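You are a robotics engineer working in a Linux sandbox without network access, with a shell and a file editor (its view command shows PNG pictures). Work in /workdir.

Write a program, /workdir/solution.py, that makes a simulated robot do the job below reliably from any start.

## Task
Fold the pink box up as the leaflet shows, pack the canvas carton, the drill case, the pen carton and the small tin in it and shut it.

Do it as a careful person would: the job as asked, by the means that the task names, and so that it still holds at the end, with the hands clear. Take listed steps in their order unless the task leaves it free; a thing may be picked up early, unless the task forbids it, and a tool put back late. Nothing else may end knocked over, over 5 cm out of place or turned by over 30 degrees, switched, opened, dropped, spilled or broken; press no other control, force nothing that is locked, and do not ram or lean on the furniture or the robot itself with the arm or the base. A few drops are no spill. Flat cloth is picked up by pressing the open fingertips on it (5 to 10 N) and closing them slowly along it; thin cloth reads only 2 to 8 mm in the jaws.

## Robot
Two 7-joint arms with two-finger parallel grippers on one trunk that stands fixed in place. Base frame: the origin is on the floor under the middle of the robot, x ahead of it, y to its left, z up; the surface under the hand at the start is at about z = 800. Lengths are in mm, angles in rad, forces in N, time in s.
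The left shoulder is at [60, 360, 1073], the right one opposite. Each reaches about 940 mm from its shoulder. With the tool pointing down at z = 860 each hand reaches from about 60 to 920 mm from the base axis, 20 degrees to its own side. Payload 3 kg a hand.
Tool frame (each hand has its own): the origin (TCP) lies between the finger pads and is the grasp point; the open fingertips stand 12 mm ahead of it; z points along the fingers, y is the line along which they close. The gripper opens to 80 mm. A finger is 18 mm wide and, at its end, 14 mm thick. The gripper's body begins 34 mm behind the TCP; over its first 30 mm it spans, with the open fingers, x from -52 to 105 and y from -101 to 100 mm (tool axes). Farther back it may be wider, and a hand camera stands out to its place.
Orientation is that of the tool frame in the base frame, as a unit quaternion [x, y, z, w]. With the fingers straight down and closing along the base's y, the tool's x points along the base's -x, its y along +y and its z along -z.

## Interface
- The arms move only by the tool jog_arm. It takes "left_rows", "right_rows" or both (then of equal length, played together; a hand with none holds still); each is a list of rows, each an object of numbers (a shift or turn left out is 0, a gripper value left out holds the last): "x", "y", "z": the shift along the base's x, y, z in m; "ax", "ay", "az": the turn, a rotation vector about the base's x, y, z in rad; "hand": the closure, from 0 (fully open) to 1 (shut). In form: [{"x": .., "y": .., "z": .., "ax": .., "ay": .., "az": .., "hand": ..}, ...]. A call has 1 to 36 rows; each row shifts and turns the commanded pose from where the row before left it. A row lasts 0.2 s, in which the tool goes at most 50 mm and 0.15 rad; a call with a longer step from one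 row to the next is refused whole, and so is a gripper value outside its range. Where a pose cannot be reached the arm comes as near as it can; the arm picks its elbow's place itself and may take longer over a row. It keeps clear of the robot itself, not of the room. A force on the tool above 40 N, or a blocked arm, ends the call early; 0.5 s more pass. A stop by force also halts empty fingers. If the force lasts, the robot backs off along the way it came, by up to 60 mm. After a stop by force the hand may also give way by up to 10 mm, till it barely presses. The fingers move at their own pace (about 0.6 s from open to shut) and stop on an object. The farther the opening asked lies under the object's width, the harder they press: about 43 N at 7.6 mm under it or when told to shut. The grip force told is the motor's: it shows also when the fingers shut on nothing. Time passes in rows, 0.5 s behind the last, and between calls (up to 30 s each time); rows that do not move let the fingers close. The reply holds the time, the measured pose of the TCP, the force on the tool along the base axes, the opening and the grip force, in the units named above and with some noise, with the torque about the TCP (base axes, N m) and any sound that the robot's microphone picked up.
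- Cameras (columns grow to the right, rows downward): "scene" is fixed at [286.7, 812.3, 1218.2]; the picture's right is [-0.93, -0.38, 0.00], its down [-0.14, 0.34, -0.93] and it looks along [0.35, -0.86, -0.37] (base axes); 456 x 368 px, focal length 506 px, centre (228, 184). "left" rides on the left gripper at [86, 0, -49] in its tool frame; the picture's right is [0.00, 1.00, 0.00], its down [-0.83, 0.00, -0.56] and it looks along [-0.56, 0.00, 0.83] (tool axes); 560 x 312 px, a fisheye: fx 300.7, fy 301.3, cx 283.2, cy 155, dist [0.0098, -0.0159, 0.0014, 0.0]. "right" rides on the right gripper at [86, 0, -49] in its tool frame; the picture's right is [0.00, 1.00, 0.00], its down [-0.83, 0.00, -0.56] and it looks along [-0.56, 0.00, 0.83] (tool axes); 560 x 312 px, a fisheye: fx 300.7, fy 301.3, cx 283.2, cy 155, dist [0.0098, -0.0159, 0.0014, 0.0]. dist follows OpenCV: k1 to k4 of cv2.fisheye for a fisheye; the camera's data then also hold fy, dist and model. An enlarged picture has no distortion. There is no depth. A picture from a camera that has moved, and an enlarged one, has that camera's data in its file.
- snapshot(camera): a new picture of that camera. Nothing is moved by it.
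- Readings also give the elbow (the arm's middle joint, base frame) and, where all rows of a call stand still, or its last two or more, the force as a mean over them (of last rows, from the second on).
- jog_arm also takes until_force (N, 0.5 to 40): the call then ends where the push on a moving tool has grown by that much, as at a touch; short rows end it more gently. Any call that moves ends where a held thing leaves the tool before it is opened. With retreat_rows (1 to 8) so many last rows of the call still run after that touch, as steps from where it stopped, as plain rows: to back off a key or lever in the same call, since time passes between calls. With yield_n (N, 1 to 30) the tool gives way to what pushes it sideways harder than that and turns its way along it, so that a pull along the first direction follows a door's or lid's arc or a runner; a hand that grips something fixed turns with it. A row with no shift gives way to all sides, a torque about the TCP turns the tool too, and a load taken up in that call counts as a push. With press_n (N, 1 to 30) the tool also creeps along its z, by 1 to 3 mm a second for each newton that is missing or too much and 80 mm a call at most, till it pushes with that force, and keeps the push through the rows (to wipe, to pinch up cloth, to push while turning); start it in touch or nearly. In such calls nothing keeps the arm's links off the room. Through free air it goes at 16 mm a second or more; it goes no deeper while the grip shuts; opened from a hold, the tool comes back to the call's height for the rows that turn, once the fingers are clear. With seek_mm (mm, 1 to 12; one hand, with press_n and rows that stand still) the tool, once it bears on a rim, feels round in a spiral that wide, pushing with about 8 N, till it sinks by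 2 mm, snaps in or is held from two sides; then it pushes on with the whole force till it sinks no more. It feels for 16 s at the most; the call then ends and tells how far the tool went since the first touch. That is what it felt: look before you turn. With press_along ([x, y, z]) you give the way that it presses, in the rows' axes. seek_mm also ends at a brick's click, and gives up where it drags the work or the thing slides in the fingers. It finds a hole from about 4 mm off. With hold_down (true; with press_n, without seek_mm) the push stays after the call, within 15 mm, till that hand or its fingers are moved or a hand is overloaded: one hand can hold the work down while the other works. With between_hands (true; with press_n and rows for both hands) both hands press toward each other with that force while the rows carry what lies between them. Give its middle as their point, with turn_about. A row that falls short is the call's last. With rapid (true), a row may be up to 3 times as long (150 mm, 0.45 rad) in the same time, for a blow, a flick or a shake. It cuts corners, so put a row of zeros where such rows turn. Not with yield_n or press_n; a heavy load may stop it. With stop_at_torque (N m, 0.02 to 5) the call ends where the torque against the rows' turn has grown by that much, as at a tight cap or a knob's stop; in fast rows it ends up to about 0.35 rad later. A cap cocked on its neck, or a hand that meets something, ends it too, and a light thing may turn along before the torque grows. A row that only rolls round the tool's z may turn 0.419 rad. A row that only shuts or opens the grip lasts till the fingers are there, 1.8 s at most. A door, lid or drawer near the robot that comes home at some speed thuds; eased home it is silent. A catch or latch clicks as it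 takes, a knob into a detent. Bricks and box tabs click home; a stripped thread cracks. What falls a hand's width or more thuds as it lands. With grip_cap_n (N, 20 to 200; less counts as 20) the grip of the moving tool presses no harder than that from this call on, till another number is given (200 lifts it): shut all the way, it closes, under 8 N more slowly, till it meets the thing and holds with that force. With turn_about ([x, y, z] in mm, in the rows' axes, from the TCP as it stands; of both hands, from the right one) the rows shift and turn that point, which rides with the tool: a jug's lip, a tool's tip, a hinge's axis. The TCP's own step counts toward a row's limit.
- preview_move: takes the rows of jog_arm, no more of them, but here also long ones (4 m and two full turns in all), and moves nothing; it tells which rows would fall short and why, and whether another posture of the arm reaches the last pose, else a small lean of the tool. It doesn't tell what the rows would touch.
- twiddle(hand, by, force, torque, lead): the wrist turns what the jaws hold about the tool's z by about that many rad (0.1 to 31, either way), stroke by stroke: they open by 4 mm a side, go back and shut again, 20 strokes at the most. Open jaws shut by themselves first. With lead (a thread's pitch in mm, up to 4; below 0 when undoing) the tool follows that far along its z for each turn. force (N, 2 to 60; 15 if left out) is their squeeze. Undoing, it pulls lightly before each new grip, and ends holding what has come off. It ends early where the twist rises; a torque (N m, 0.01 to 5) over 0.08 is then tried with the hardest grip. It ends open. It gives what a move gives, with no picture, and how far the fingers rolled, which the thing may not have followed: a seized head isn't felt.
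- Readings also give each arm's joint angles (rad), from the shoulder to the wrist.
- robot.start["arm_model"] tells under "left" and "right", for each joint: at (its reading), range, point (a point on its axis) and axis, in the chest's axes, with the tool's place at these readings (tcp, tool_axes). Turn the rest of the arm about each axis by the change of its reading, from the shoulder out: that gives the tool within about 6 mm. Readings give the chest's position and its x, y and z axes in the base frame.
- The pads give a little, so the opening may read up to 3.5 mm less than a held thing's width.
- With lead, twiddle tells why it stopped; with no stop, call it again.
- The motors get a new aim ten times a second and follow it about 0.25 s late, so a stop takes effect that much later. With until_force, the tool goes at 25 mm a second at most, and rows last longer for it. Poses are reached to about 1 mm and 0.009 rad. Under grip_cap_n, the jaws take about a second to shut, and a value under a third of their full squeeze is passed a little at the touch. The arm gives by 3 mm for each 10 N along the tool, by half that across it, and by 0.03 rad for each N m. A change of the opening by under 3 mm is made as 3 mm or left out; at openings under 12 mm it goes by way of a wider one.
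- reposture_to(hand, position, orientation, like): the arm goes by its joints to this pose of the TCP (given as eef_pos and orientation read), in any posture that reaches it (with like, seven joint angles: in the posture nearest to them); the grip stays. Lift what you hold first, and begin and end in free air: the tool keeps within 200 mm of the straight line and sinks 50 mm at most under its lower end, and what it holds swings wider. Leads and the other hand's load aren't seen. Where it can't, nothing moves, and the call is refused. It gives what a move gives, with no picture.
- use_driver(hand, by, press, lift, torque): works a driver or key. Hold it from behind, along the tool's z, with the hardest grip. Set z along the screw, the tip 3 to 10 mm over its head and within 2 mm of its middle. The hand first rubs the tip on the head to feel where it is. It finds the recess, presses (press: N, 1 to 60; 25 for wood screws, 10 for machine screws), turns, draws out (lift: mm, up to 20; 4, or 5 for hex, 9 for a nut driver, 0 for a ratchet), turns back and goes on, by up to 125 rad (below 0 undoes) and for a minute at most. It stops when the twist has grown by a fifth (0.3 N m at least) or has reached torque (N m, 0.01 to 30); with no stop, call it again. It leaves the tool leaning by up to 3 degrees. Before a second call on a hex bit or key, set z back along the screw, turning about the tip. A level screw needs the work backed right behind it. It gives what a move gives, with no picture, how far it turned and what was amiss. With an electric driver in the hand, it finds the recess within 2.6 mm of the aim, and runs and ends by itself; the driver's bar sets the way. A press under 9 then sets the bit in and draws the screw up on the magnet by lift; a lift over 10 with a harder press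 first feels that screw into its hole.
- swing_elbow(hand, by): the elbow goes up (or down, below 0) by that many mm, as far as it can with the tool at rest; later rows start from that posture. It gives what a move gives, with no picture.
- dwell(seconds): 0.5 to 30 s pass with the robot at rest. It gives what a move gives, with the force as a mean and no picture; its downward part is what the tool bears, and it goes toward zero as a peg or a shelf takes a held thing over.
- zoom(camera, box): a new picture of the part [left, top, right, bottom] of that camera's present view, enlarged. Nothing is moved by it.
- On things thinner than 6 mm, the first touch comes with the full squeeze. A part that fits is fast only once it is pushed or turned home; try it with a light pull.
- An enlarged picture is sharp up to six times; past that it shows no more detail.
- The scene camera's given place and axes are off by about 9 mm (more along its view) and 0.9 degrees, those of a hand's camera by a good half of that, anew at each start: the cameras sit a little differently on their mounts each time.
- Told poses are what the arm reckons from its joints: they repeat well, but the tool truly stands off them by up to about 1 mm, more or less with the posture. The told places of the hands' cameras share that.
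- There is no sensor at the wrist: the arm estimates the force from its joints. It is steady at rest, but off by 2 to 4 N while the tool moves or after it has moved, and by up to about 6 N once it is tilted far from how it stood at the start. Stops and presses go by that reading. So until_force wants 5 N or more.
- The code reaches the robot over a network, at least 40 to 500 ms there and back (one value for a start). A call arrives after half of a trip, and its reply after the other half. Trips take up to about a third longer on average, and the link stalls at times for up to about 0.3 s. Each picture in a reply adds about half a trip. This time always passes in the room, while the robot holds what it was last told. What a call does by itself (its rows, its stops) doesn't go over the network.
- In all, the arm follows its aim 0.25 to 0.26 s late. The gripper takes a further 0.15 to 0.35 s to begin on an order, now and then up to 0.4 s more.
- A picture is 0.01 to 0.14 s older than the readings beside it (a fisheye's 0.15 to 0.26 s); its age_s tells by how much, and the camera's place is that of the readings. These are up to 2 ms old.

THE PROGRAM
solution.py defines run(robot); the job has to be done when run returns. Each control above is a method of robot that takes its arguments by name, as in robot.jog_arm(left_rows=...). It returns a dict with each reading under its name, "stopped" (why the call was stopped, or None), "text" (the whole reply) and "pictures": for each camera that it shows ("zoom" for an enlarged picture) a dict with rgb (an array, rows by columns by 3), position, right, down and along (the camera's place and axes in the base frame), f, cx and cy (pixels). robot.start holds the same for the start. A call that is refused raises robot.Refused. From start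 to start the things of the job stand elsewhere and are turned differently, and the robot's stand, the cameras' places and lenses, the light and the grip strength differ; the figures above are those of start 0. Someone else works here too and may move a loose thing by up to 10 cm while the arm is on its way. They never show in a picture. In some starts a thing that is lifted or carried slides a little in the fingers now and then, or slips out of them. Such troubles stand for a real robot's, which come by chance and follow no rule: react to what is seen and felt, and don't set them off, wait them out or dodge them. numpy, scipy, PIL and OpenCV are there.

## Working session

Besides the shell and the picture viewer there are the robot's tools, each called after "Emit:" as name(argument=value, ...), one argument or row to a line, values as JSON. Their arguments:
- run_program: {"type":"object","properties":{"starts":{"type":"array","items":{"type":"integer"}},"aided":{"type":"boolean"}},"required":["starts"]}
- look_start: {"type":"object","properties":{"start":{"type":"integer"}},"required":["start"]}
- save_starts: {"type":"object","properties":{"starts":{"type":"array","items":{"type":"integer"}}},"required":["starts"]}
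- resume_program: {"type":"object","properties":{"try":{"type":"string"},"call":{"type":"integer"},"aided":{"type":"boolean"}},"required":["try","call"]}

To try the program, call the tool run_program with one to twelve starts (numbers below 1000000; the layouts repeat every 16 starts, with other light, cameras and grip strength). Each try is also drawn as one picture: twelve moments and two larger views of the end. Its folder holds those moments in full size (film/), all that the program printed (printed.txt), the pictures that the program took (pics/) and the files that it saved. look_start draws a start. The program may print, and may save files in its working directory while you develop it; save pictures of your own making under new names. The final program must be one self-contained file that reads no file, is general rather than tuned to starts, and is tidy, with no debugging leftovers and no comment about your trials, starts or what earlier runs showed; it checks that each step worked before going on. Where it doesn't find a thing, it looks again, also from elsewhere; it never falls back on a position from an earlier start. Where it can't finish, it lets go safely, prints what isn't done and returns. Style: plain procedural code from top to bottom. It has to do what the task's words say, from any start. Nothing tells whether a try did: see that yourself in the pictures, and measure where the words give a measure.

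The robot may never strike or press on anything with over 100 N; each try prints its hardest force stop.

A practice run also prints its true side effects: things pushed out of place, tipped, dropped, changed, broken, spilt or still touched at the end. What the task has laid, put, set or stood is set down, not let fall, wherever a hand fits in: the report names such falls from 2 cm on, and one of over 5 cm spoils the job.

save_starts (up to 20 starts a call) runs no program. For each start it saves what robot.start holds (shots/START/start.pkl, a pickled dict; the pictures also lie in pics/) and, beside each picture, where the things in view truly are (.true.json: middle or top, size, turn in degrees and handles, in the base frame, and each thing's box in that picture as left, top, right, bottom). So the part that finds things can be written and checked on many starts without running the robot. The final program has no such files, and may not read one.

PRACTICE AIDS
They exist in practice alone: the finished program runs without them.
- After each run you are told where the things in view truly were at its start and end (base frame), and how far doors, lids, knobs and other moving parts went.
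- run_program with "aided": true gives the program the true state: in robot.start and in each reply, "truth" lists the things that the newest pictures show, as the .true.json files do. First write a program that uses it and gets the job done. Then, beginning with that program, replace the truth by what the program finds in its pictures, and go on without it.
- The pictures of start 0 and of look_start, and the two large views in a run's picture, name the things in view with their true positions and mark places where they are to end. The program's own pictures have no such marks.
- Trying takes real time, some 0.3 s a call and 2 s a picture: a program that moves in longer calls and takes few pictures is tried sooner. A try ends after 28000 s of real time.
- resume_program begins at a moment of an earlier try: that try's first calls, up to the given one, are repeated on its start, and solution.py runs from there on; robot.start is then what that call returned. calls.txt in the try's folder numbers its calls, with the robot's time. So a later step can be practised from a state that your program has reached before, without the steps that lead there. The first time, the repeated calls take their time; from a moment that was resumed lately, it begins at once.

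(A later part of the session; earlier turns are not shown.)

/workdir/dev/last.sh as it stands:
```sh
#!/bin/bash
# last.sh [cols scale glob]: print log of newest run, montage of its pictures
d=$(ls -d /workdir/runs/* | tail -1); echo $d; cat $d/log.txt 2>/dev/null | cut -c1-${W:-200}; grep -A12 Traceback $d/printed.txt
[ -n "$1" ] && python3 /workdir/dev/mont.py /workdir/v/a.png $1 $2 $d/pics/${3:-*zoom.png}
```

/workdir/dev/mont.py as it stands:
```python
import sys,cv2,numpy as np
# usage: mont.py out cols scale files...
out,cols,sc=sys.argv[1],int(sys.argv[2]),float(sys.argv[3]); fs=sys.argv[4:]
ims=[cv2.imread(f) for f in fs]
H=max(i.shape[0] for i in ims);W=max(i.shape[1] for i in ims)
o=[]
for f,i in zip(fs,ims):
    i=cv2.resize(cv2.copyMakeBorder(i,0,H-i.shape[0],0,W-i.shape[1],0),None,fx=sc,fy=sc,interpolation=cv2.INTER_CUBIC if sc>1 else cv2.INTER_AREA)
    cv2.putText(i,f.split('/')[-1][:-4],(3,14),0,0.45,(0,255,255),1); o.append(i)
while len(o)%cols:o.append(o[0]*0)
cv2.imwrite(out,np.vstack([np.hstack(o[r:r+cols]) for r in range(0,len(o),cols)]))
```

Emit:
run_program(
  starts=[2,4,5,8,9,11],
  aided=true,
)

```text
start 2: the program crashed; ended at 3 s after 3 calls; force stops 0; side effects: none; picture: runs/041_start2/film.png
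truly, at the start (base frame, mm): pink box middle [642.0, -243.0, 801.0], turned 160.0 degrees; canvas carton middle [583.0, 284.0, 810.0], turned 29.0 degrees; pink box inside top [642.0, -244.0, 803.0], turned 160.0 degrees; drill case middle [590.0, 70.0, 810.0], turned -97.0 degrees; pen carton middle [523.0, 51.0, 809.0], turned -84.0 degrees; small tin middle [567.0, 177.0, 809.0], turned -8.0 degrees; pink box right side middle [531.0, -202.0, 801.0], turned to 0.0 degrees (shut 90.0, open 0.0); pink box front wall middle [681.0, -137.0, 801.0], turned to -0.0 degrees (shut 90.0, open 0.0); pink box back wall middle [603.0, -349.0, 801.0], turned to -0.0 degrees (shut 90.0, open 0.0); pink box right front ear middle [571.0, -96.0, 801.0], turned to -0.0 degrees (shut 90.0, open 0.0); pink box right back ear middle [492.0, -307.0, 801.0], turned to 0.0 degrees (shut 90.0, open 0.0); pink box wall top middle [692.0, -109.0, 801.0], turned to -0.0 degrees (shut 90.0, open 0.0); leaflet middle [775.0, 206.0, 933.0], turned -88.0 degrees; pink box left side middle [753.0, -284.0, 801.0], turned to 0.0 degrees (shut 90.0, open 0.0); pink box inner wall middle [702.0, -81.0, 801.0], turned to -0.0 degrees (shut 90.0, open 0.0); pink box left front ear middle [792.0, -178.0, 801.0], turned to -0.0 degrees (shut 90.0, open 0.0)
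truly, at the end (base frame, mm): pink box middle [642.0, -243.0, 801.0], turned 160.0 degrees; canvas carton middle [583.0, 284.0, 810.0], turned 29.0 degrees; pink box inside top [642.0, -244.0, 803.0], turned 160.0 degrees; drill case middle [590.0, 70.0, 810.0], turned -97.0 degrees; pen carton middle [523.0, 51.0, 809.0], turned -84.0 degrees; small tin middle [567.0, 177.0, 809.0], turned -8.0 degrees; pink box right lid wing middle [463.0, -416.0, 801.0], turned to 0.0 degrees (shut 90.0, open 0.0); pink box right back ear middle [492.0, -307.0, 801.0], turned to 0.0 degrees (shut 90.0, open 0.0); pink box lid middle [565.0, -450.0, 801.0], turned to 0.0 degrees (shut 90.0, open 0.0); pink box lid flap middle [529.0, -547.0, 801.0], turned to 0.0 degrees (shut 90.0, open 0.0); pink box back wall middle [603.0, -349.0, 801.0], turned to -0.0 degrees (shut 90.0, open 0.0); pink box right side middle [531.0, -202.0, 801.0], turned to 0.0 degrees (shut 90.0, open 0.0); pink box left lid wing middle [665.0, -491.0, 801.0], turned to 0.0 degrees (shut 90.0, open 0.0); leaflet middle [775.0, 206.0, 933.0], turned -88.0 degrees; pink box left back ear middle [714.0, -389.0, 801.0], turned to 0.0 degrees (shut 90.0, open 0.0)
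truly, parts that move: pink box right side turns from 90 (shut) to 0 (open) degrees: 0 at the start, 0 to 0 on the way, 0 at the end; pink box front wall turns from 90 (shut) to 0 (open) degrees: -0 at the start, -0 to -0 on the way, -0 at the end; pink box back wall turns from 90 (shut) to 0 (open) degrees: -0 at the start, -0 to -0 on the way, -0 at the end; pink box right front ear turns from 90 (shut) to 0 (open) degrees: -0 at the start, -0 to -0 on the way, -0 at the end; pink box right back ear turns from 90 (shut) to 0 (open) degrees: 0 at the start, 0 to 0 on the way, 0 at the end; pink box wall top turns from 90 (shut) to 0 (open) degrees: -0 at the start, -0 to -0 on the way, -0 at the end; pink box left side turns from 90 (shut) to 0 (open) degrees: 0 at the start, 0 to 0 on the way, 0 at the end; pink box inner wall turns from 90 (shut) to 0 (open) degrees: -0 at the start, -0 to -0 on the way, -0 at the end
Traceback (most recent call last):
  File "solution.py", line 10, in run
    call(left=[(np.array([420,260,1130.]),DOWN)],right=[(np.array([420,-400,1130.]),DOWN)],step=45); shot('left','s'); shot('right','s')
                                                                                                     ~~~~^^^^^^^^^^^^
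  File "solution.py", line 9, in shot
    g.r=robot.jog_arm(**{h+'_rows':[{}]}); r=robot.snapshot(camera=h); out.append((name,h,r['pictures'][h],pose(r,h)))
                                                                                                           ~~~~^^^^^
  File "/workdir/dev/lib0.py", line 7, in pose
    def pose(r,h): return np.array(r[h+'_eef_pos'],float), Rot.from_quat(r[h+'_orientation']).as_matrix()
                                   ~^^^^^^^^^^^^^^
KeyError: 'left_eef_pos'

start 4: the program crashed; ended at 3 s after 3 calls; force stops 0; side effects: none; picture: runs/041_start4/film.png
truly, at the start (base frame, mm): pink box middle [702.0, -402.0, 801.0], turned -173.0 degrees; canvas carton middle [720.0, 170.0, 810.0], turned -93.0 degrees; pink box inside top [702.0, -403.0, 803.0], turned -173.0 degrees; drill case middle [734.0, 14.0, 810.0], turned -87.0 degrees; pen carton middle [642.0, 65.0, 809.0], turned -85.0 degrees; small tin middle [650.0, -81.0, 809.0], turned 101.0 degrees; pink box right front ear middle [571.0, -305.0, 801.0], turned to -0.0 degrees (shut 90.0, open 0.0); leaflet middle [894.0, 90.0, 933.0], turned -90.0 degrees; pink box right side middle [584.0, -416.0, 801.0], turned to -0.0 degrees (shut 90.0, open 0.0); pink box wall top middle [684.0, -260.0, 801.0], turned to -0.0 degrees (shut 90.0, open 0.0); pink box inner wall middle [680.0, -231.0, 801.0], turned to -0.0 degrees (shut 90.0, open 0.0); pink box front wall middle [688.0, -289.0, 801.0], turned to -0.0 degrees (shut 90.0, open 0.0); pink box right back ear middle [598.0, -528.0, 801.0], turned to 0.0 degrees (shut 90.0, open 0.0)
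truly, at the end (base frame, mm): pink box middle [702.0, -402.0, 801.0], turned -173.0 degrees; canvas carton middle [720.0, 170.0, 810.0], turned -93.0 degrees; pink box inside top [702.0, -403.0, 803.0], turned -173.0 degrees; drill case middle [734.0, 14.0, 810.0], turned -87.0 degrees; pen carton middle [642.0, 65.0, 809.0], turned -85.0 degrees; small tin middle [650.0, -81.0, 809.0], turned 101.0 degrees; pink box right side middle [584.0, -416.0, 801.0], turned to -0.0 degrees (shut 90.0, open 0.0); pink box right front ear middle [571.0, -305.0, 801.0], turned to -0.0 degrees (shut 90.0, open 0.0); pink box right back ear middle [598.0, -528.0, 801.0], turned to 0.0 degrees (shut 90.0, open 0.0); pink box front wall middle [688.0, -289.0, 801.0], turned to -0.0 degrees (shut 90.0, open 0.0); pink box wall top middle [684.0, -260.0, 801.0], turned to -0.0 degrees (shut 90.0, open 0.0)
truly, parts that move: pink box right front ear turns from 90 (shut) to 0 (open) degrees: -0 at the start, -0 to -0 on the way, -0 at the end; pink box right side turns from 90 (shut) to 0 (open) degrees: -0 at the start, -0 to -0 on the way, -0 at the end; pink box wall top turns from 90 (shut) to 0 (open) degrees: -0 at the start, -0 to -0 on the way, -0 at the end; pink box inner wall turns from 90 (shut) to 0 (open) degrees: -0 at the start, -0 to -0 on the way, -0 at the end; pink box front wall turns from 90 (shut) to 0 (open) degrees: -0 at the start, -0 to -0 on the way, -0 at the end; pink box right back ear turns from 90 (shut) to 0 (open) degrees: 0 at the start, 0 to 0 on the way, 0 at the end
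Traceback (most recent call last):
  File "solution.py", line 10, in run
    call(left=[(np.array([420,260,1130.]),DOWN)],right=[(np.array([420,-400,1130.]),DOWN)],step=45); shot('left','s'); shot('right','s')
                                                                                                     ~~~~^^^^^^^^^^^^
  File "solution.py", line 9, in shot
    g.r=robot.jog_arm(**{h+'_rows':[{}]}); r=robot.snapshot(camera=h); out.append((name,h,r['pictures'][h],pose(r,h)))
                                                                                                           ~~~~^^^^^
  File "/workdir/dev/lib0.py", line 7, in pose
    def pose(r,h): return np.array(r[h+'_eef_pos'],float), Rot.from_quat(r[h+'_orientation']).as_matrix()
                                   ~^^^^^^^^^^^^^^
KeyError: 'left_eef_pos'

start 5: the program crashed; ended at 4 s after 3 calls; force stops 0; side effects: none; picture: runs/041_start5/film.png
truly, at the start (base frame, mm): pink box middle [632.0, -310.0, 801.0], turned 151.0 degrees; canvas carton middle [592.0, 259.0, 810.0], turned -65.0 degrees; pink box inside top [631.0, -311.0, 803.0], turned 151.0 degrees; drill case middle [601.0, 8.0, 810.0], turned -174.0 degrees; pen carton middle [510.0, -56.0, 809.0], turned -81.0 degrees; small tin middle [564.0, 127.0, 809.0], turned -22.0 degrees; pink box right side middle [528.0, -253.0, 801.0], turned to 0.0 degrees (shut 90.0, open 0.0); leaflet middle [794.0, 145.0, 933.0], turned -89.0 degrees; pink box right front ear middle [582.0, -155.0, 801.0], turned to -0.0 degrees (shut 90.0, open 0.0); pink box front wall middle [686.0, -211.0, 801.0], turned to -0.0 degrees (shut 90.0, open 0.0); pink box wall top middle [701.0, -184.0, 801.0], turned to -0.0 degrees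 (shut 90.0, open 0.0); pink box inner wall middle [715.0, -159.0, 801.0], turned to -0.0 degrees (shut 90.0, open 0.0); pink box right back ear middle [474.0, -352.0, 801.0], turned to 0.0 degrees (shut 90.0, open 0.0); pink box back wall middle [577.0, -409.0, 801.0], turned to -0.0 degrees (shut 90.0, open 0.0); pink box left side middle [735.0, -367.0, 801.0], turned to -0.0 degrees (shut 90.0, open 0.0); pink box left front ear middle [789.0, -268.0, 801.0], turned to -0.0 degrees (shut 90.0, open 0.0)
truly, at the end (base frame, mm): pink box middle [632.0, -310.0, 801.0], turned 151.0 degrees; canvas carton middle [592.0, 259.0, 810.0], turned -65.0 degrees; pink box inside top [631.0, -311.0, 803.0], turned 151.0 degrees; drill case middle [601.0, 8.0, 810.0], turned -174.0 degrees; pen carton middle [510.0, -56.0, 809.0], turned -81.0 degrees; small tin middle [564.0, 127.0, 809.0], turned -22.0 degrees; pink box right lid wing middle [429.0, -455.0, 801.0], turned to 0.0 degrees (shut 90.0, open 0.0); pink box right back ear middle [474.0, -352.0, 801.0], turned to 0.0 degrees (shut 90.0, open 0.0); pink box lid middle [525.0, -504.0, 801.0], turned to -0.0 degrees (shut 90.0, open 0.0); pink box back wall middle [577.0, -409.0, 801.0], turned to -0.0 degrees (shut 90.0, open 0.0); pink box right side middle [528.0, -253.0, 801.0], turned to 0.0 degrees (shut 90.0, open 0.0); pink box lid flap middle [476.0, -595.0, 801.0], turned to 0.0 degrees (shut 90.0, open 0.0); pink box left lid wing middle [618.0, -559.0, 801.0], turned to 0.0 degrees (shut 90.0, open 0.0); pink box left back ear middle [681.0, -465.0, 801.0], turned to 0.0 degrees (shut 90.0, open 0.0); pink box right front ear middle [582.0, -155.0, 801.0], turned to -0.0 degrees (shut 90.0, open 0.0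)
truly, parts that move: pink box right side turns from 90 (shut) to 0 (open) degrees: 0 at the start, 0 to 0 on the way, 0 at the end; pink box right front ear turns from 90 (shut) to 0 (open) degrees: -0 at the start, -0 to -0 on the way, -0 at the end; pink box front wall turns from 90 (shut) to 0 (open) degrees: -0 at the start, -0 to -0 on the way, -0 at the end; pink box wall top turns from 90 (shut) to 0 (open) degrees: -0 at the start, -0 to -0 on the way, -0 at the end; pink box inner wall turns from 90 (shut) to 0 (open) degrees: -0 at the start, -0 to -0 on the way, -0 at the end; pink box right back ear turns from 90 (shut) to 0 (open) degrees: 0 at the start, 0 to 0 on the way, 0 at the end; pink box back wall turns from 90 (shut) to 0 (open) degrees: -0 at the start, -0 to -0 on the way, -0 at the end; pink box left side turns from 90 (shut) to 0 (open) degrees: -0 at the start, -0 to -0 on the way, -0 at the end
Traceback (most recent call last):
  File "solution.py", line 10, in run
    call(left=[(np.array([420,260,1130.]),DOWN)],right=[(np.array([420,-400,1130.]),DOWN)],step=45); shot('left','s'); shot('right','s')
                                                                                                     ~~~~^^^^^^^^^^^^
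  File "solution.py", line 9, in shot
    g.r=robot.jog_arm(**{h+'_rows':[{}]}); r=robot.snapshot(camera=h); out.append((name,h,r['pictures'][h],pose(r,h)))
                                                                                                           ~~~~^^^^^
  File "/workdir/dev/lib0.py", line 7, in pose
    def pose(r,h): return np.array(r[h+'_eef_pos'],float), Rot.from_quat(r[h+'_orientation']).as_matrix()
                                   ~^^^^^^^^^^^^^^
KeyError: 'left_eef_pos'

start 8: the program crashed; ended at 4 s after 3 calls; force stops 0; side effects: none; picture: runs/041_start8/film.png
truly, at the start (base frame, mm): pink box middle [688.0, -333.0, 801.0], turned 147.0 degrees; canvas carton middle [631.0, 258.0, 810.0], turned 152.0 degrees; pink box inside top [687.0, -334.0, 803.0], turned 147.0 degrees; drill case middle [645.0, -43.0, 810.0], turned 134.0 degrees; pen carton middle [576.0, 110.0, 809.0], turned -86.0 degrees; small tin middle [651.0, 65.0, 809.0], turned -171.0 degrees; pink box right side middle [589.0, -268.0, 801.0], turned to 0.0 degrees (shut 90.0, open 0.0); pink box right back ear middle [527.0, -362.0, 801.0], turned to 0.0 degrees (shut 90.0, open 0.0); pink box right front ear middle [651.0, -174.0, 801.0], turned to -0.0 degrees (shut 90.0, open 0.0); leaflet middle [831.0, 106.0, 933.0], turned -85.0 degrees; pink box back wall middle [626.0, -428.0, 801.0], turned to -0.0 degrees (shut 90.0, open 0.0); pink box front wall middle [750.0, -238.0, 801.0], turned to -0.0 degrees (shut 90.0, open 0.0); pink box right lid wing middle [475.0, -462.0, 801.0], turned to 0.0 degrees (shut 90.0, open 0.0); pink box wall top middle [766.0, -213.0, 801.0], turned to -0.0 degrees (shut 90.0, open 0.0); pink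 box inner wall middle [782.0, -188.0, 801.0], turned to -0.0 degrees (shut 90.0, open 0.0); pink box lid middle [567.0, -518.0, 801.0], turned to -0.0 degrees (shut 90.0, open 0.0)
truly, at the end (base frame, mm): pink box middle [688.0, -333.0, 801.0], turned 147.0 degrees; canvas carton middle [631.0, 258.0, 810.0], turned 152.0 degrees; pink box inside top [687.0, -334.0, 803.0], turned 147.0 degrees; drill case middle [645.0, -43.0, 810.0], turned 134.0 degrees; pen carton middle [576.0, 110.0, 809.0], turned -86.0 degrees; small tin middle [651.0, 65.0, 809.0], turned -171.0 degrees; pink box right lid wing middle [475.0, -462.0, 801.0], turned to 0.0 degrees (shut 90.0, open 0.0); pink box right back ear middle [527.0, -362.0, 801.0], turned to 0.0 degrees (shut 90.0, open 0.0); pink box lid middle [567.0, -518.0, 801.0], turned to -0.0 degrees (shut 90.0, open 0.0); pink box back wall middle [626.0, -428.0, 801.0], turned to -0.0 degrees (shut 90.0, open 0.0); pink box right side middle [589.0, -268.0, 801.0], turned to 0.0 degrees (shut 90.0, open 0.0); pink box lid flap middle [510.0, -605.0, 801.0], turned to 0.0 degrees (shut 90.0, open 0.0); pink box left lid wing middle [655.0, -580.0, 801.0], turned to 0.0 degrees (shut 90.0, open 0.0)
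truly, parts that move: pink box right side turns from 90 (shut) to 0 (open) degrees: 0 at the start, 0 to 0 on the way, 0 at the end; pink box right back ear turns from 90 (shut) to 0 (open) degrees: 0 at the start, 0 to 0 on the way, 0 at the end; pink box right front ear turns from 90 (shut) to 0 (open) degrees: -0 at the start, -0 to -0 on the way, -0 at the end; pink box back wall turns from 90 (shut) to 0 (open) degrees: -0 at the start, -0 to -0 on the way, -0 at the end; pink box front wall turns from 90 (shut) to 0 (open) degrees: -0 at the start, -0 to -0 on the way, -0 at the end; pink box right lid wing turns from 90 (shut) to 0 (open) degrees: 0 at the start, 0 to 0 on the way, 0 at the end; pink box wall top turns from 90 (shut) to 0 (open) degrees: -0 at the start, -0 to -0 on the way, -0 at the end; pink box inner wall turns from 90 (shut) to 0 (open) degrees: -0 at the start, -0 to -0 on the way, -0 at the end
Traceback (most recent call last):
  File "solution.py", line 10, in run
    call(left=[(np.array([420,260,1130.]),DOWN)],right=[(np.array([420,-400,1130.]),DOWN)],step=45); shot('left','s'); shot('right','s')
                                                                                                     ~~~~^^^^^^^^^^^^
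  File "solution.py", line 9, in shot
    g.r=robot.jog_arm(**{h+'_rows':[{}]}); r=robot.snapshot(camera=h); out.append((name,h,r['pictures'][h],pose(r,h)))
                                                                                                           ~~~~^^^^^
  File "/workdir/dev/lib0.py", line 7, in pose
    def pose(r,h): return np.array(r[h+'_eef_pos'],float), Rot.from_quat(r[h+'_orientation']).as_matrix()
                                   ~^^^^^^^^^^^^^^
KeyError: 'left_eef_pos'

start 9: the program crashed; ended at 4 s after 3 calls; force stops 0; side effects: none; picture: runs/041_start9/film.png
truly, at the start (base frame, mm): pink box middle [748.0, -290.0, 801.0], turned 164.0 degrees; canvas carton middle [675.0, 334.0, 810.0], turned 64.0 degrees; pink box inside top [748.0, -292.0, 803.0], turned 164.0 degrees; drill case middle [607.0, 35.0, 810.0], turned -55.0 degrees; pen carton middle [671.0, 164.0, 809.0], turned -59.0 degrees; small tin middle [649.0, -76.0, 809.0], turned 2.0 degrees; pink box right side middle [635.0, -257.0, 801.0], turned to 0.0 degrees (shut 90.0, open 0.0); pink box right back ear middle [604.0, -365.0, 801.0], turned to 0.0 degrees (shut 90.0, open 0.0); leaflet middle [844.0, 140.0, 933.0], turned -90.0 degrees; pink box right front ear middle [666.0, -149.0, 801.0], turned to -0.0 degrees (shut 90.0, open 0.0); pink box back wall middle [717.0, -399.0, 801.0], turned to -0.0 degrees (shut 90.0, open 0.0); pink box front wall middle [780.0, -181.0, 801.0], turned to -0.0 degrees (shut 90.0, open 0.0); pink box right lid wing middle [582.0, -476.0, 801.0], turned to 0.0 degrees (shut 90.0, open 0.0); pink box wall top middle [788.0, -153.0, 801.0], turned to -0.0 degrees (shut 90.0, open 0.0); pink box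 inner wall middle [796.0, -125.0, 801.0], turned to -0.0 degrees (shut 90.0, open 0.0); pink box lid middle [687.0, -503.0, 801.0], turned to 0.0 degrees (shut 90.0, open 0.0)
truly, at the end (base frame, mm): pink box middle [748.0, -290.0, 801.0], turned 164.0 degrees; canvas carton middle [675.0, 334.0, 810.0], turned 64.0 degrees; pink box inside top [748.0, -292.0, 803.0], turned 164.0 degrees; drill case middle [607.0, 35.0, 810.0], turned -55.0 degrees; pen carton middle [671.0, 164.0, 809.0], turned -59.0 degrees; small tin middle [649.0, -76.0, 809.0], turned 2.0 degrees; pink box right lid wing middle [582.0, -476.0, 801.0], turned to 0.0 degrees (shut 90.0, open 0.0); pink box right back ear middle [604.0, -365.0, 801.0], turned to 0.0 degrees (shut 90.0, open 0.0); pink box right side middle [635.0, -257.0, 801.0], turned to 0.0 degrees (shut 90.0, open 0.0); pink box lid middle [687.0, -503.0, 801.0], turned to 0.0 degrees (shut 90.0, open 0.0); pink box back wall middle [717.0, -399.0, 801.0], turned to -0.0 degrees (shut 90.0, open 0.0)
truly, parts that move: pink box right side turns from 90 (shut) to 0 (open) degrees: 0 at the start, 0 to 0 on the way, 0 at the end; pink box right back ear turns from 90 (shut) to 0 (open) degrees: 0 at the start, 0 to 0 on the way, 0 at the end; pink box right front ear turns from 90 (shut) to 0 (open) degrees: -0 at the start, -0 to -0 on the way, -0 at the end; pink box back wall turns from 90 (shut) to 0 (open) degrees: -0 at the start, -0 to -0 on the way, -0 at the end; pink box front wall turns from 90 (shut) to 0 (open) degrees: -0 at the start, -0 to -0 on the way, -0 at the end; pink box right lid wing turns from 90 (shut) to 0 (open) degrees: 0 at the start, 0 to 0 on the way, 0 at the end; pink box wall top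 turns from 90 (shut) to 0 (open) degrees: -0 at the start, -0 to -0 on the way, -0 at the end; pink box inner wall turns from 90 (shut) to 0 (open) degrees: -0 at the start, -0 to -0 on the way, -0 at the end
Traceback (most recent call last):
  File "solution.py", line 10, in run
    call(left=[(np.array([420,260,1130.]),DOWN)],right=[(np.array([420,-400,1130.]),DOWN)],step=45); shot('left','s'); shot('right','s')
                                                                                                     ~~~~^^^^^^^^^^^^
  File "solution.py", line 9, in shot
    g.r=robot.jog_arm(**{h+'_rows':[{}]}); r=robot.snapshot(camera=h); out.append((name,h,r['pictures'][h],pose(r,h)))
                                                                                                           ~~~~^^^^^
  File "/workdir/dev/lib0.py", line 7, in pose
    def pose(r,h): return np.array(r[h+'_eef_pos'],float), Rot.from_quat(r[h+'_orientation']).as_matrix()
                                   ~^^^^^^^^^^^^^^
KeyError: 'left_eef_pos'

start 11: the program crashed; ended at 3 s after 3 calls; force stops 0; side effects: none; picture: runs/041_start11/film.png
truly, at the start (base frame, mm): pink box middle [735.0, -335.0, 801.0], turned 171.0 degrees; canvas carton middle [545.0, 248.0, 810.0], turned 107.0 degrees; pink box inside top [734.0, -337.0, 803.0], turned 171.0 degrees; drill case middle [601.0, -94.0, 810.0], turned -124.0 degrees; pen carton middle [607.0, 36.0, 809.0], turned -5.0 degrees; small tin middle [617.0, 119.0, 809.0], turned -156.0 degrees; pink box right side middle [618.0, -317.0, 801.0], turned to 0.0 degrees (shut 90.0, open 0.0); pink box right back ear middle [601.0, -429.0, 801.0], turned to 0.0 degrees (shut 90.0, open 0.0); pink box right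 front ear middle [635.0, -206.0, 801.0], turned to -0.0 degrees (shut 90.0, open 0.0); leaflet middle [788.0, 117.0, 933.0], turned -90.0 degrees; pink box back wall middle [717.0, -447.0, 801.0], turned to -0.0 degrees (shut 90.0, open 0.0); pink box right lid wing middle [594.0, -541.0, 801.0], turned to 0.0 degrees (shut 90.0, open 0.0); pink box front wall middle [752.0, -223.0, 801.0], turned to -0.0 degrees (shut 90.0, open 0.0); pink box wall top middle [756.0, -194.0, 801.0], turned to -0.0 degrees (shut 90.0, open 0.0); pink box inner wall middle [761.0, -165.0, 801.0], turned to -0.0 degrees (shut 90.0, open 0.0); pink box lid middle [701.0, -554.0, 801.0], turned to 0.0 degrees (shut 90.0, open 0.0)
truly, at the end (base frame, mm): pink box middle [735.0, -335.0, 801.0], turned 171.0 degrees; canvas carton middle [545.0, 248.0, 810.0], turned 107.0 degrees; pink box inside top [734.0, -337.0, 803.0], turned 171.0 degrees; drill case middle [601.0, -94.0, 810.0], turned -124.0 degrees; pen carton middle [607.0, 36.0, 809.0], turned -5.0 degrees; small tin middle [617.0, 119.0, 809.0], turned -156.0 degrees; pink box right back ear middle [601.0, -429.0, 801.0], turned to 0.0 degrees (shut 90.0, open 0.0); pink box right side middle [618.0, -317.0, 801.0], turned to 0.0 degrees (shut 90.0, open 0.0); pink box right lid wing middle [594.0, -541.0, 801.0], turned to 0.0 degrees (shut 90.0, open 0.0); pink box right front ear middle [635.0, -206.0, 801.0], turned to -0.0 degrees (shut 90.0, open 0.0); pink box back wall middle [717.0, -447.0, 801.0], turned to -0.0 degrees (shut 90.0, open 0.0)
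truly, parts that move: pink box right side turns from 90 (shut) to 0 (open) degrees: 0 at the start, 0 to 0 on the way, 0 at the end; pink box right back ear turns from 90 (shut) to 0 (open) degrees: 0 at the start, 0 to 0 on the way, 0 at the end; pink box right front ear turns from 90 (shut) to 0 (open) degrees: -0 at the start, -0 to -0 on the way, -0 at the end; pink box back wall turns from 90 (shut) to 0 (open) degrees: -0 at the start, -0 to -0 on the way, -0 at the end; pink box right lid wing turns from 90 (shut) to 0 (open) degrees: 0 at the start, 0 to 0 on the way, 0 at the end; pink box front wall turns from 90 (shut) to 0 (open) degrees: -0 at the start, -0 to -0 on the way, -0 at the end; pink box wall top turns from 90 (shut) to 0 (open) degrees: -0 at the start, -0 to -0 on the way, -0 at the end; pink box inner wall turns from 90 (shut) to 0 (open) degrees: -0 at the start, -0 to -0 on the way, -0 at the end
Traceback (most recent call last):
  File "solution.py", line 10, in run
    call(left=[(np.array([420,260,1130.]),DOWN)],right=[(np.array([420,-400,1130.]),DOWN)],step=45); shot('left','s'); shot('right','s')
                                                                                                     ~~~~^^^^^^^^^^^^
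  File "solution.py", line 9, in shot
    g.r=robot.jog_arm(**{h+'_rows':[{}]}); r=robot.snapshot(camera=h); out.append((name,h,r['pictures'][h],pose(r,h)))
                                                                                                           ~~~~^^^^^
  File "/workdir/dev/lib0.py", line 7, in pose
    def pose(r,h): return np.array(r[h+'_eef_pos'],float), Rot.from_quat(r[h+'_orientation']).as_matrix()
                                   ~^^^^^^^^^^^^^^
KeyError: 'left_eef_pos'
```

```bash
cd /workdir
sed -i 's/pose(r,h)))$/pose(g.r,h)))/' solution.py; grep -n "def shot" -A1 solution.py
```

```text
8:    def shot(h,name):
9-        g.r=robot.jog_arm(**{h+'_rows':[{}]}); r=robot.snapshot(camera=h); out.append((name,h,r['pictures'][h],pose(g.r,h)))
```

Emit:
run_program(
  starts=[4],
  aided=true,
)

```text
start 4: the program ran to its end; ended at 41 s after 29 calls; force stops 0; side effects: none; picture: runs/042_start4/film.png
truly, at the start (base frame, mm): pink box middle [702.0, -402.0, 801.0], turned -173.0 degrees; canvas carton middle [720.0, 170.0, 810.0], turned -93.0 degrees; pink box inside top [702.0, -403.0, 803.0], turned -173.0 degrees; drill case middle [734.0, 14.0, 810.0], turned -87.0 degrees; pen carton middle [642.0, 65.0, 809.0], turned -85.0 degrees; small tin middle [650.0, -81.0, 809.0], turned 101.0 degrees; pink box right front ear middle [571.0, -305.0, 801.0], turned to -0.0 degrees (shut 90.0, open 0.0); leaflet middle [894.0, 90.0, 933.0], turned -90.0 degrees; pink box right side middle [584.0, -416.0, 801.0], turned to -0.0 degrees (shut 90.0, open 0.0); pink box wall top middle [684.0, -260.0, 801.0], turned to -0.0 degrees (shut 90.0, open 0.0); pink box inner wall middle [680.0, -231.0, 801.0],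 turned to -0.0 degrees (shut 90.0, open 0.0); pink box front wall middle [688.0, -289.0, 801.0], turned to -0.0 degrees (shut 90.0, open 0.0); pink box right back ear middle [598.0, -528.0, 801.0], turned to 0.0 degrees (shut 90.0, open 0.0)
truly, at the end (base frame, mm): pink box middle [703.0, -402.0, 802.0], turned -173.0 degrees; canvas carton middle [720.0, 170.0, 810.0], turned -93.0 degrees; pink box inside top [703.0, -404.0, 803.0], turned -173.0 degrees; drill case middle [734.0, 14.0, 810.0], turned -87.0 degrees; pen carton middle [642.0, 65.0, 809.0], turned -85.0 degrees; small tin middle [650.0, -81.0, 809.0], turned 101.0 degrees; pink box right back ear middle [599.0, -528.0, 802.0], turned to 0.0 degrees (shut 90.0, open 0.0); pink box right side middle [585.0, -416.0, 802.0], turned to 0.0 degrees (shut 90.0, open 0.0); pink box right lid wing middle [623.0, -638.0, 802.0], turned to 0.0 degrees (shut 90.0, open 0.0); pink box right front ear middle [572.0, -305.0, 802.0], turned to 0.0 degrees (shut 90.0, open 0.0); leaflet middle [894.0, 90.0, 933.0], turned -90.0 degrees; pink box back wall middle [717.0, -514.0, 802.0], turned to 0.0 degrees (shut 90.0, open 0.0); pink box lid middle [730.0, -621.0, 801.0], turned to -0.0 degrees (shut 90.0, open 0.0); pink box front wall middle [689.0, -289.0, 802.0], turned to 0.0 degrees (shut 90.0, open 0.0); pink box wall top middle [685.0, -260.0, 802.0], turned to -0.0 degrees (shut 90.0, open 0.0); pink box inner wall middle [681.0, -231.0, 802.0], turned to -0.0 degrees (shut 90.0, open 0.0)
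truly, parts that move: pink box right front ear turns from 90 (shut) to 0 (open) degrees: -0 at the start, -0 to -0 on the way, 0 at the end; pink box right side turns from 90 (shut) to 0 (open) degrees: -0 at the start, -0 to -0 on the way, 0 at the end; pink box wall top turns from 90 (shut) to 0 (open) degrees: -0 at the start, -0 to -0 on the way, -0 at the end; pink box inner wall turns from 90 (shut) to 0 (open) degrees: -0 at the start, -0 to -0 on the way, -0 at the end; pink box front wall turns from 90 (shut) to 0 (open) degrees: -0 at the start, -0 to -0 on the way, 0 at the end; pink box right back ear turns from 90 (shut) to 0 (open) degrees: 0 at the start, 0 to 0 on the way, 0 at the end; pink box back wall turns from 90 (shut) to 0 (open) degrees: -0 at the start, -0 to -0 on the way, 0 at the end; pink box lid turns from 90 (shut) to 0 (open) degrees: 0 at the start, 0 to 0 on the way, -0 at the end
```

```bash
cd /workdir; dev/last.sh 3 0.9 '*[tf]t.png'; d=$(ls -d runs/* | tail -1); python3 dev/mont.py v/a.png 3 0.85 $(ls $d/pics/*.png | grep -v '/000')
```

```text
/workdir/runs/042_start4
 l [-199.9  691.9  329.8] err [-0.7  0.4 -0.2] 0.2 F [ 0.9 -0.6 -1.7] w 80.1 r [-280.    36.4  329.9] err [-0.3  0.  -0.1] 0.2 F [0.5 0.4 0.3] w 80.1
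 l [-196.3  882.5  300. ] err [-0.4  0.   0. ] 0.0 F [ 0.6 -0.7 -0.7] w 80.1 r [-206.7  380.1  330.7] err [0.5 0.1 0.7] 0.2 F [ 0.4  1.3 -0.1] w 80.1
 r [-32.2 -72.9 313.9] err [0.6 0.2 0.8] 0.2 F [ 1.4  1.1 -0.9] w 80.1
 r [ -38.4 -150.3  303.1] err [1.  0.1 0.4] 0.3 F [ 1.6  0.5 -0.7] w 80.1
 r [-18.7  12.1 303.1] err [0.8 0.6 0.4] 0.1 F [ 1.7 -3.  -1.5] w 80.1
 r [-80.7 -72.9 200.2] err [1.3 0.2 0.2] 0.3 F [ 2.3 -0.2  1. ] w 80.1
 r [ 0.5 -1.  60.3] err [ 0.6 -0.9  0.3] 0.3 F [1.2 0.3 0.3] w 0.0
 r [ 0.8 -1.5 15.6] err [ 1.  -1.4 10.6] 0.2 F [ 4.1 -0.6  0.8] w 0.0 stopped in row 11 (right hand): the force on the tool changed by as much as was asked; the commanded pose now 
 r [-262.4  -65.6  249.7] err [-0.4  0.9 -0.3] 0.3 F [ 2.3 -0.4 -1.4] w 80.1
 l [-98.8 220.8 279. ] err [-28.4  96.    2.6] 3.7 F [ 2.8 -1.2 -1.1] w 80.1 left hand out of reach, approached as far as the arm can: row 16 (row 16: the arm is stretched; short by 15.0 
 l [-39.4 531.7 290.6] err [-0.4  0.9  0.5] 0.2 F [ 1.3 -1.1 -1. ] w 80.1
```

View /workdir/v/a.png

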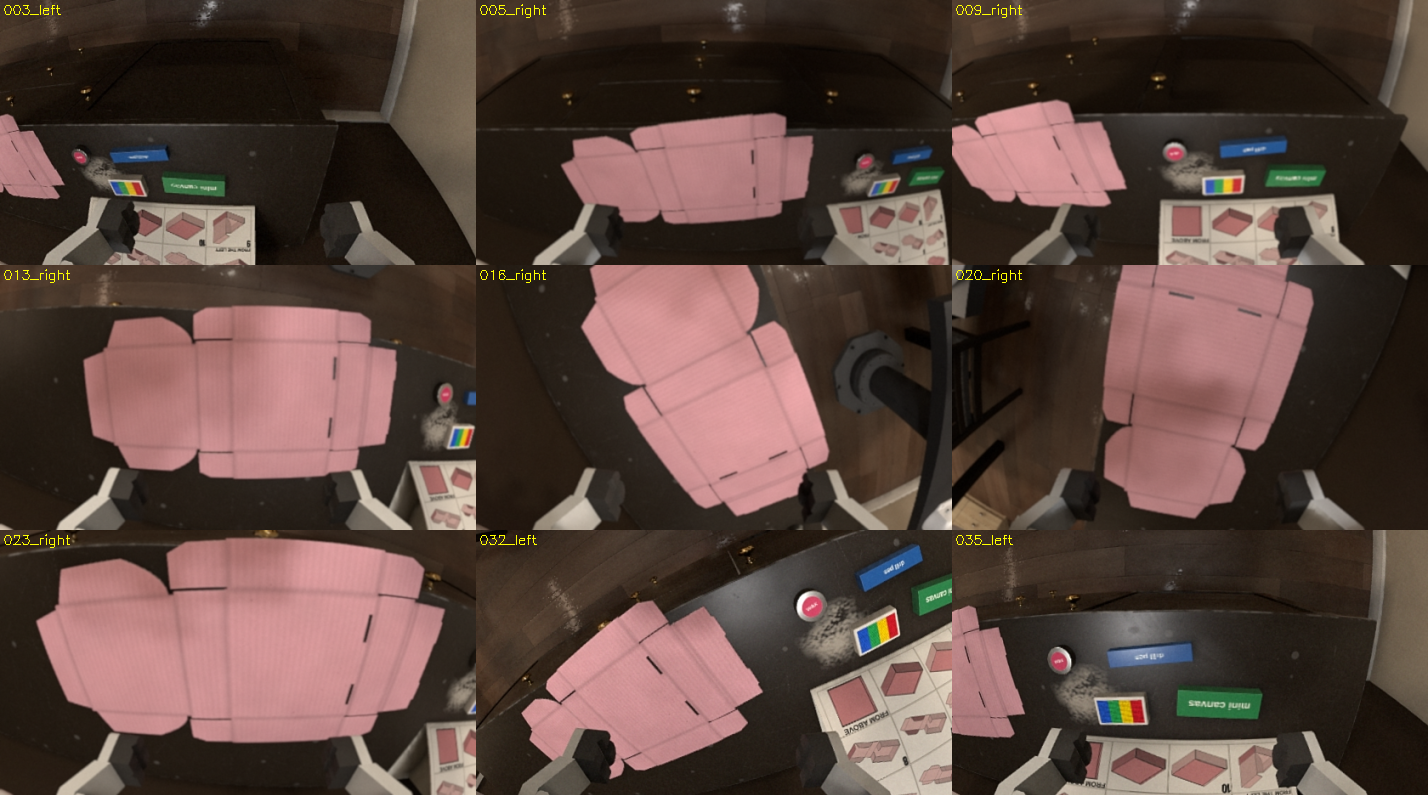

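Emit:
run_program(
  starts=[2,8,11],
  aided=true,
)

```text
start 2: the program ran to its end; ended at 43 s after 29 calls; force stops 0; side effects: none; picture: runs/043_start2/film.png
truly, at the start (base frame, mm): pink box middle [642.0, -243.0, 801.0], turned 160.0 degrees; canvas carton middle [583.0, 284.0, 810.0], turned 29.0 degrees; pink box inside top [642.0, -244.0, 803.0], turned 160.0 degrees; drill case middle [590.0, 70.0, 810.0], turned -97.0 degrees; pen carton middle [523.0, 51.0, 809.0], turned -84.0 degrees; small tin middle [567.0, 177.0, 809.0], turned -8.0 degrees; pink box right side middle [531.0, -202.0, 801.0], turned to 0.0 degrees (shut 90.0, open 0.0); pink box front wall middle [681.0, -137.0, 801.0], turned to -0.0 degrees (shut 90.0, open 0.0); pink box back wall middle [603.0, -349.0, 801.0], turned to -0.0 degrees (shut 90.0, open 0.0); pink box right front ear middle [571.0, -96.0, 801.0], turned to -0.0 degrees (shut 90.0, open 0.0); pink box right back ear middle [492.0, -307.0, 801.0], turned to 0.0 degrees (shut 90.0, open 0.0); pink box wall top middle [692.0, -109.0, 801.0], turned to -0.0 degrees (shut 90.0, open 0.0); leaflet middle [775.0, 206.0, 933.0], turned -88.0 degrees; pink box left side middle [753.0, -284.0, 801.0], turned to 0.0 degrees (shut 90.0, open 0.0); pink box inner wall middle [702.0, -81.0, 801.0], turned to -0.0 degrees (shut 90.0, open 0.0); pink box left front ear middle [792.0, -178.0, 801.0], turned to -0.0 degrees (shut 90.0, open 0.0)
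truly, at the end (base frame, mm): pink box middle [643.0, -243.0, 802.0], turned 160.0 degrees; canvas carton middle [583.0, 284.0, 810.0], turned 29.0 degrees; pink box inside top [642.0, -244.0, 803.0], turned 160.0 degrees; drill case middle [590.0, 70.0, 810.0], turned -97.0 degrees; pen carton middle [523.0, 51.0, 809.0], turned -84.0 degrees; small tin middle [567.0, 177.0, 809.0], turned -8.0 degrees; pink box right lid wing middle [464.0, -416.0, 802.0], turned to 0.0 degrees (shut 90.0, open 0.0); pink box lid flap middle [530.0, -547.0, 801.0], turned to 0.0 degrees (shut 90.0, open 0.0); pink box lid middle [566.0, -450.0, 802.0], turned to -0.0 degrees (shut 90.0, open 0.0); pink box right back ear middle [493.0, -307.0, 802.0], turned to 0.0 degrees (shut 90.0, open 0.0); leaflet middle [775.0, 206.0, 933.0], turned -88.0 degrees; pink box back wall middle [603.0, -349.0, 802.0], turned to 0.0 degrees (shut 90.0, open 0.0); pink box left lid wing middle [665.0, -491.0, 802.0], turned to 0.0 degrees (shut 90.0, open 0.0); pink box right front ear middle [571.0, -96.0, 802.0], turned to 0.0 degrees (shut 90.0, open 0.0); pink box left back ear middle [714.0, -389.0, 802.0], turned to 0.0 degrees (shut 90.0, open 0.0); pink box inner wall middle [702.0, -81.0, 802.0], turned to -0.0 degrees (shut 90.0, open 0.0)
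truly, parts that move: pink box right side turns from 90 (shut) to 0 (open) degrees: 0 at the start, 0 to 0 on the way, 0 at the end; pink box front wall turns from 90 (shut) to 0 (open) degrees: -0 at the start, -0 to -0 on the way, 0 at the end; pink box back wall turns from 90 (shut) to 0 (open) degrees: -0 at the start, -0 to -0 on the way, 0 at the end; pink box right front ear turns from 90 (shut) to 0 (open) degrees: -0 at the start, -0 to -0 on the way, 0 at the end; pink box right back ear turns from 90 (shut) to 0 (open) degrees: 0 at the start, 0 to 0 on the way, 0 at the end; pink box wall top turns from 90 (shut) to 0 (open) degrees: -0 at the start, -0 to -0 on the way, -0 at the end; pink box left side turns from 90 (shut) to 0 (open) degrees: 0 at the start, 0 to 0 on the way, 0 at the end; pink box inner wall turns from 90 (shut) to 0 (open) degrees: -0 at the start, -0 to -0 on the way, -0 at the end

start 8: the program ran to its end; ended at 40 s after 29 calls; force stops 0; side effects: none; picture: runs/043_start8/film.png
truly, at the start (base frame, mm): pink box middle [688.0, -333.0, 801.0], turned 147.0 degrees; canvas carton middle [631.0, 258.0, 810.0], turned 152.0 degrees; pink box inside top [687.0, -334.0, 803.0], turned 147.0 degrees; drill case middle [645.0, -43.0, 810.0], turned 134.0 degrees; pen carton middle [576.0, 110.0, 809.0], turned -86.0 degrees; small tin middle [651.0, 65.0, 809.0], turned -171.0 degrees; pink box right side middle [589.0, -268.0, 801.0], turned to 0.0 degrees (shut 90.0, open 0.0); pink box right back ear middle [527.0, -362.0, 801.0], turned to 0.0 degrees (shut 90.0, open 0.0); pink box right front ear middle [651.0, -174.0, 801.0], turned to -0.0 degrees (shut 90.0, open 0.0); leaflet middle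 [831.0, 106.0, 933.0], turned -85.0 degrees; pink box back wall middle [626.0, -428.0, 801.0], turned to -0.0 degrees (shut 90.0, open 0.0); pink box front wall middle [750.0, -238.0, 801.0], turned to -0.0 degrees (shut 90.0, open 0.0); pink box right lid wing middle [475.0, -462.0, 801.0], turned to 0.0 degrees (shut 90.0, open 0.0); pink box wall top middle [766.0, -213.0, 801.0], turned to -0.0 degrees (shut 90.0, open 0.0); pink box inner wall middle [782.0, -188.0, 801.0], turned to -0.0 degrees (shut 90.0, open 0.0); pink box lid middle [567.0, -518.0, 801.0], turned to -0.0 degrees (shut 90.0, open 0.0)
truly, at the end (base frame, mm): pink box middle [688.0, -333.0, 802.0], turned 147.0 degrees; canvas carton middle [631.0, 258.0, 810.0], turned 152.0 degrees; pink box inside top [687.0, -334.0, 803.0], turned 147.0 degrees; drill case middle [645.0, -43.0, 810.0], turned 134.0 degrees; pen carton middle [576.0, 110.0, 809.0], turned -86.0 degrees; small tin middle [651.0, 65.0, 809.0], turned -171.0 degrees; pink box right lid wing middle [475.0, -462.0, 801.0], turned to -0.0 degrees (shut 90.0, open 0.0); pink box lid middle [567.0, -518.0, 801.0], turned to 0.0 degrees (shut 90.0, open 0.0); pink box lid flap middle [510.0, -605.0, 801.0], turned to 0.0 degrees (shut 90.0, open 0.0); pink box right back ear middle [528.0, -362.0, 802.0], turned to 0.0 degrees (shut 90.0, open 0.0); pink box back wall middle [626.0, -428.0, 801.0], turned to -0.0 degrees (shut 90.0, open 0.0); leaflet middle [831.0, 106.0, 933.0], turned -85.0 degrees; pink box left lid wing middle [655.0, -580.0, 802.0], turned to 0.0 degrees (shut 90.0, open 0.0); pink box right side middle [589.0, -268.0, 802.0], turned to 0.0 degrees (shut 90.0, open 0.0); pink box left back ear middle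 [725.0, -492.0, 802.0], turned to 0.0 degrees (shut 90.0, open 0.0); pink box right front ear middle [651.0, -174.0, 802.0], turned to 0.0 degrees (shut 90.0, open 0.0)
truly, parts that move: pink box right side turns from 90 (shut) to 0 (open) degrees: 0 at the start, 0 to 0 on the way, 0 at the end; pink box right back ear turns from 90 (shut) to 0 (open) degrees: 0 at the start, 0 to 0 on the way, 0 at the end; pink box right front ear turns from 90 (shut) to 0 (open) degrees: -0 at the start, -0 to -0 on the way, 0 at the end; pink box back wall turns from 90 (shut) to 0 (open) degrees: -0 at the start, -0 to -0 on the way, -0 at the end; pink box front wall turns from 90 (shut) to 0 (open) degrees: -0 at the start, -0 to -0 on the way, 0 at the end; pink box right lid wing turns from 90 (shut) to 0 (open) degrees: 0 at the start, 0 to 0 on the way, -0 at the end; pink box wall top turns from 90 (shut) to 0 (open) degrees: -0 at the start, -0 to -0 on the way, -0 at the end; pink box inner wall turns from 90 (shut) to 0 (open) degrees: -0 at the start, -0 to -0 on the way, -0 at the end

start 11: the program ran to its end; ended at 43 s after 29 calls; force stops 0; side effects: none; picture: runs/043_start11/film.png
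truly, at the start (base frame, mm): pink box middle [735.0, -335.0, 801.0], turned 171.0 degrees; canvas carton middle [545.0, 248.0, 810.0], turned 107.0 degrees; pink box inside top [734.0, -337.0, 803.0], turned 171.0 degrees; drill case middle [601.0, -94.0, 810.0], turned -124.0 degrees; pen carton middle [607.0, 36.0, 809.0], turned -5.0 degrees; small tin middle [617.0, 119.0, 809.0], turned -156.0 degrees; pink box right side middle [618.0, -317.0, 801.0], turned to 0.0 degrees (shut 90.0, open 0.0); pink box right back ear middle [601.0, -429.0, 801.0], turned to 0.0 degrees (shut 90.0, open 0.0); pink box right front ear middle [635.0, -206.0, 801.0], turned to -0.0 degrees (shut 90.0, open 0.0); leaflet middle [788.0, 117.0, 933.0], turned -90.0 degrees; pink box back wall middle [717.0, -447.0, 801.0], turned to -0.0 degrees (shut 90.0, open 0.0); pink box right lid wing middle [594.0, -541.0, 801.0], turned to 0.0 degrees (shut 90.0, open 0.0); pink box front wall middle [752.0, -223.0, 801.0], turned to -0.0 degrees (shut 90.0, open 0.0); pink box wall top middle [756.0, -194.0, 801.0], turned to -0.0 degrees (shut 90.0, open 0.0); pink box inner wall middle [761.0, -165.0, 801.0], turned to -0.0 degrees (shut 90.0, open 0.0); pink box lid middle [701.0, -554.0, 801.0], turned to 0.0 degrees (shut 90.0, open 0.0)
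truly, at the end (base frame, mm): pink box middle [735.0, -335.0, 802.0], turned 171.0 degrees; canvas carton middle [545.0, 248.0, 810.0], turned 107.0 degrees; pink box inside top [734.0, -337.0, 803.0], turned 171.0 degrees; drill case middle [601.0, -94.0, 810.0], turned -124.0 degrees; pen carton middle [607.0, 36.0, 809.0], turned -5.0 degrees; small tin middle [617.0, 119.0, 809.0], turned -156.0 degrees; leaflet middle [788.0, 117.0, 933.0], turned -90.0 degrees; pink box right lid wing middle [594.0, -541.0, 801.0], turned to 0.0 degrees (shut 90.0, open 0.0); pink box right back ear middle [601.0, -429.0, 802.0], turned to 0.0 degrees (shut 90.0, open 0.0); pink box right side middle [618.0, -317.0, 802.0], turned to 0.0 degrees (shut 90.0, open 0.0); pink box lid middle [701.0, -554.0, 801.0], turned to 0.0 degrees (shut 90.0, open 0.0); pink box back wall middle [718.0, -447.0, 801.0], turned to -0.0 degrees (shut 90.0, open 0.0); pink box lid flap middle [685.0, -656.0, 801.0], turned to 0.0 degrees (shut 90.0, open 0.0); pink box inner wall middle [761.0, -165.0, 802.0], turned to -0.0 degrees (shut 90.0, open 0.0); pink box right front ear middle [635.0, -206.0, 802.0], turned to 0.0 degrees (shut 90.0, open 0.0); pink box left lid wing middle [807.0, -574.0, 802.0], turned to 0.0 degrees (shut 90.0, open 0.0)
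truly, parts that move: pink box right side turns from 90 (shut) to 0 (open) degrees: 0 at the start, 0 to 0 on the way, 0 at the end; pink box right back ear turns from 90 (shut) to 0 (open) degrees: 0 at the start, 0 to 0 on the way, 0 at the end; pink box right front ear turns from 90 (shut) to 0 (open) degrees: -0 at the start, -0 to -0 on the way, 0 at the end; pink box back wall turns from 90 (shut) to 0 (open) degrees: -0 at the start, -0 to -0 on the way, -0 at the end; pink box right lid wing turns from 90 (shut) to 0 (open) degrees: 0 at the start, 0 to 0 on the way, 0 at the end; pink box front wall turns from 90 (shut) to 0 (open) degrees: -0 at the start, -0 to -0 on the way, 0 at the end; pink box wall top turns from 90 (shut) to 0 (open) degrees: -0 at the start, -0 to -0 on the way, -0 at the end; pink box inner wall turns from 90 (shut) to 0 (open) degrees: -0 at the start, -0 to -0 on the way, -0 at the end
```

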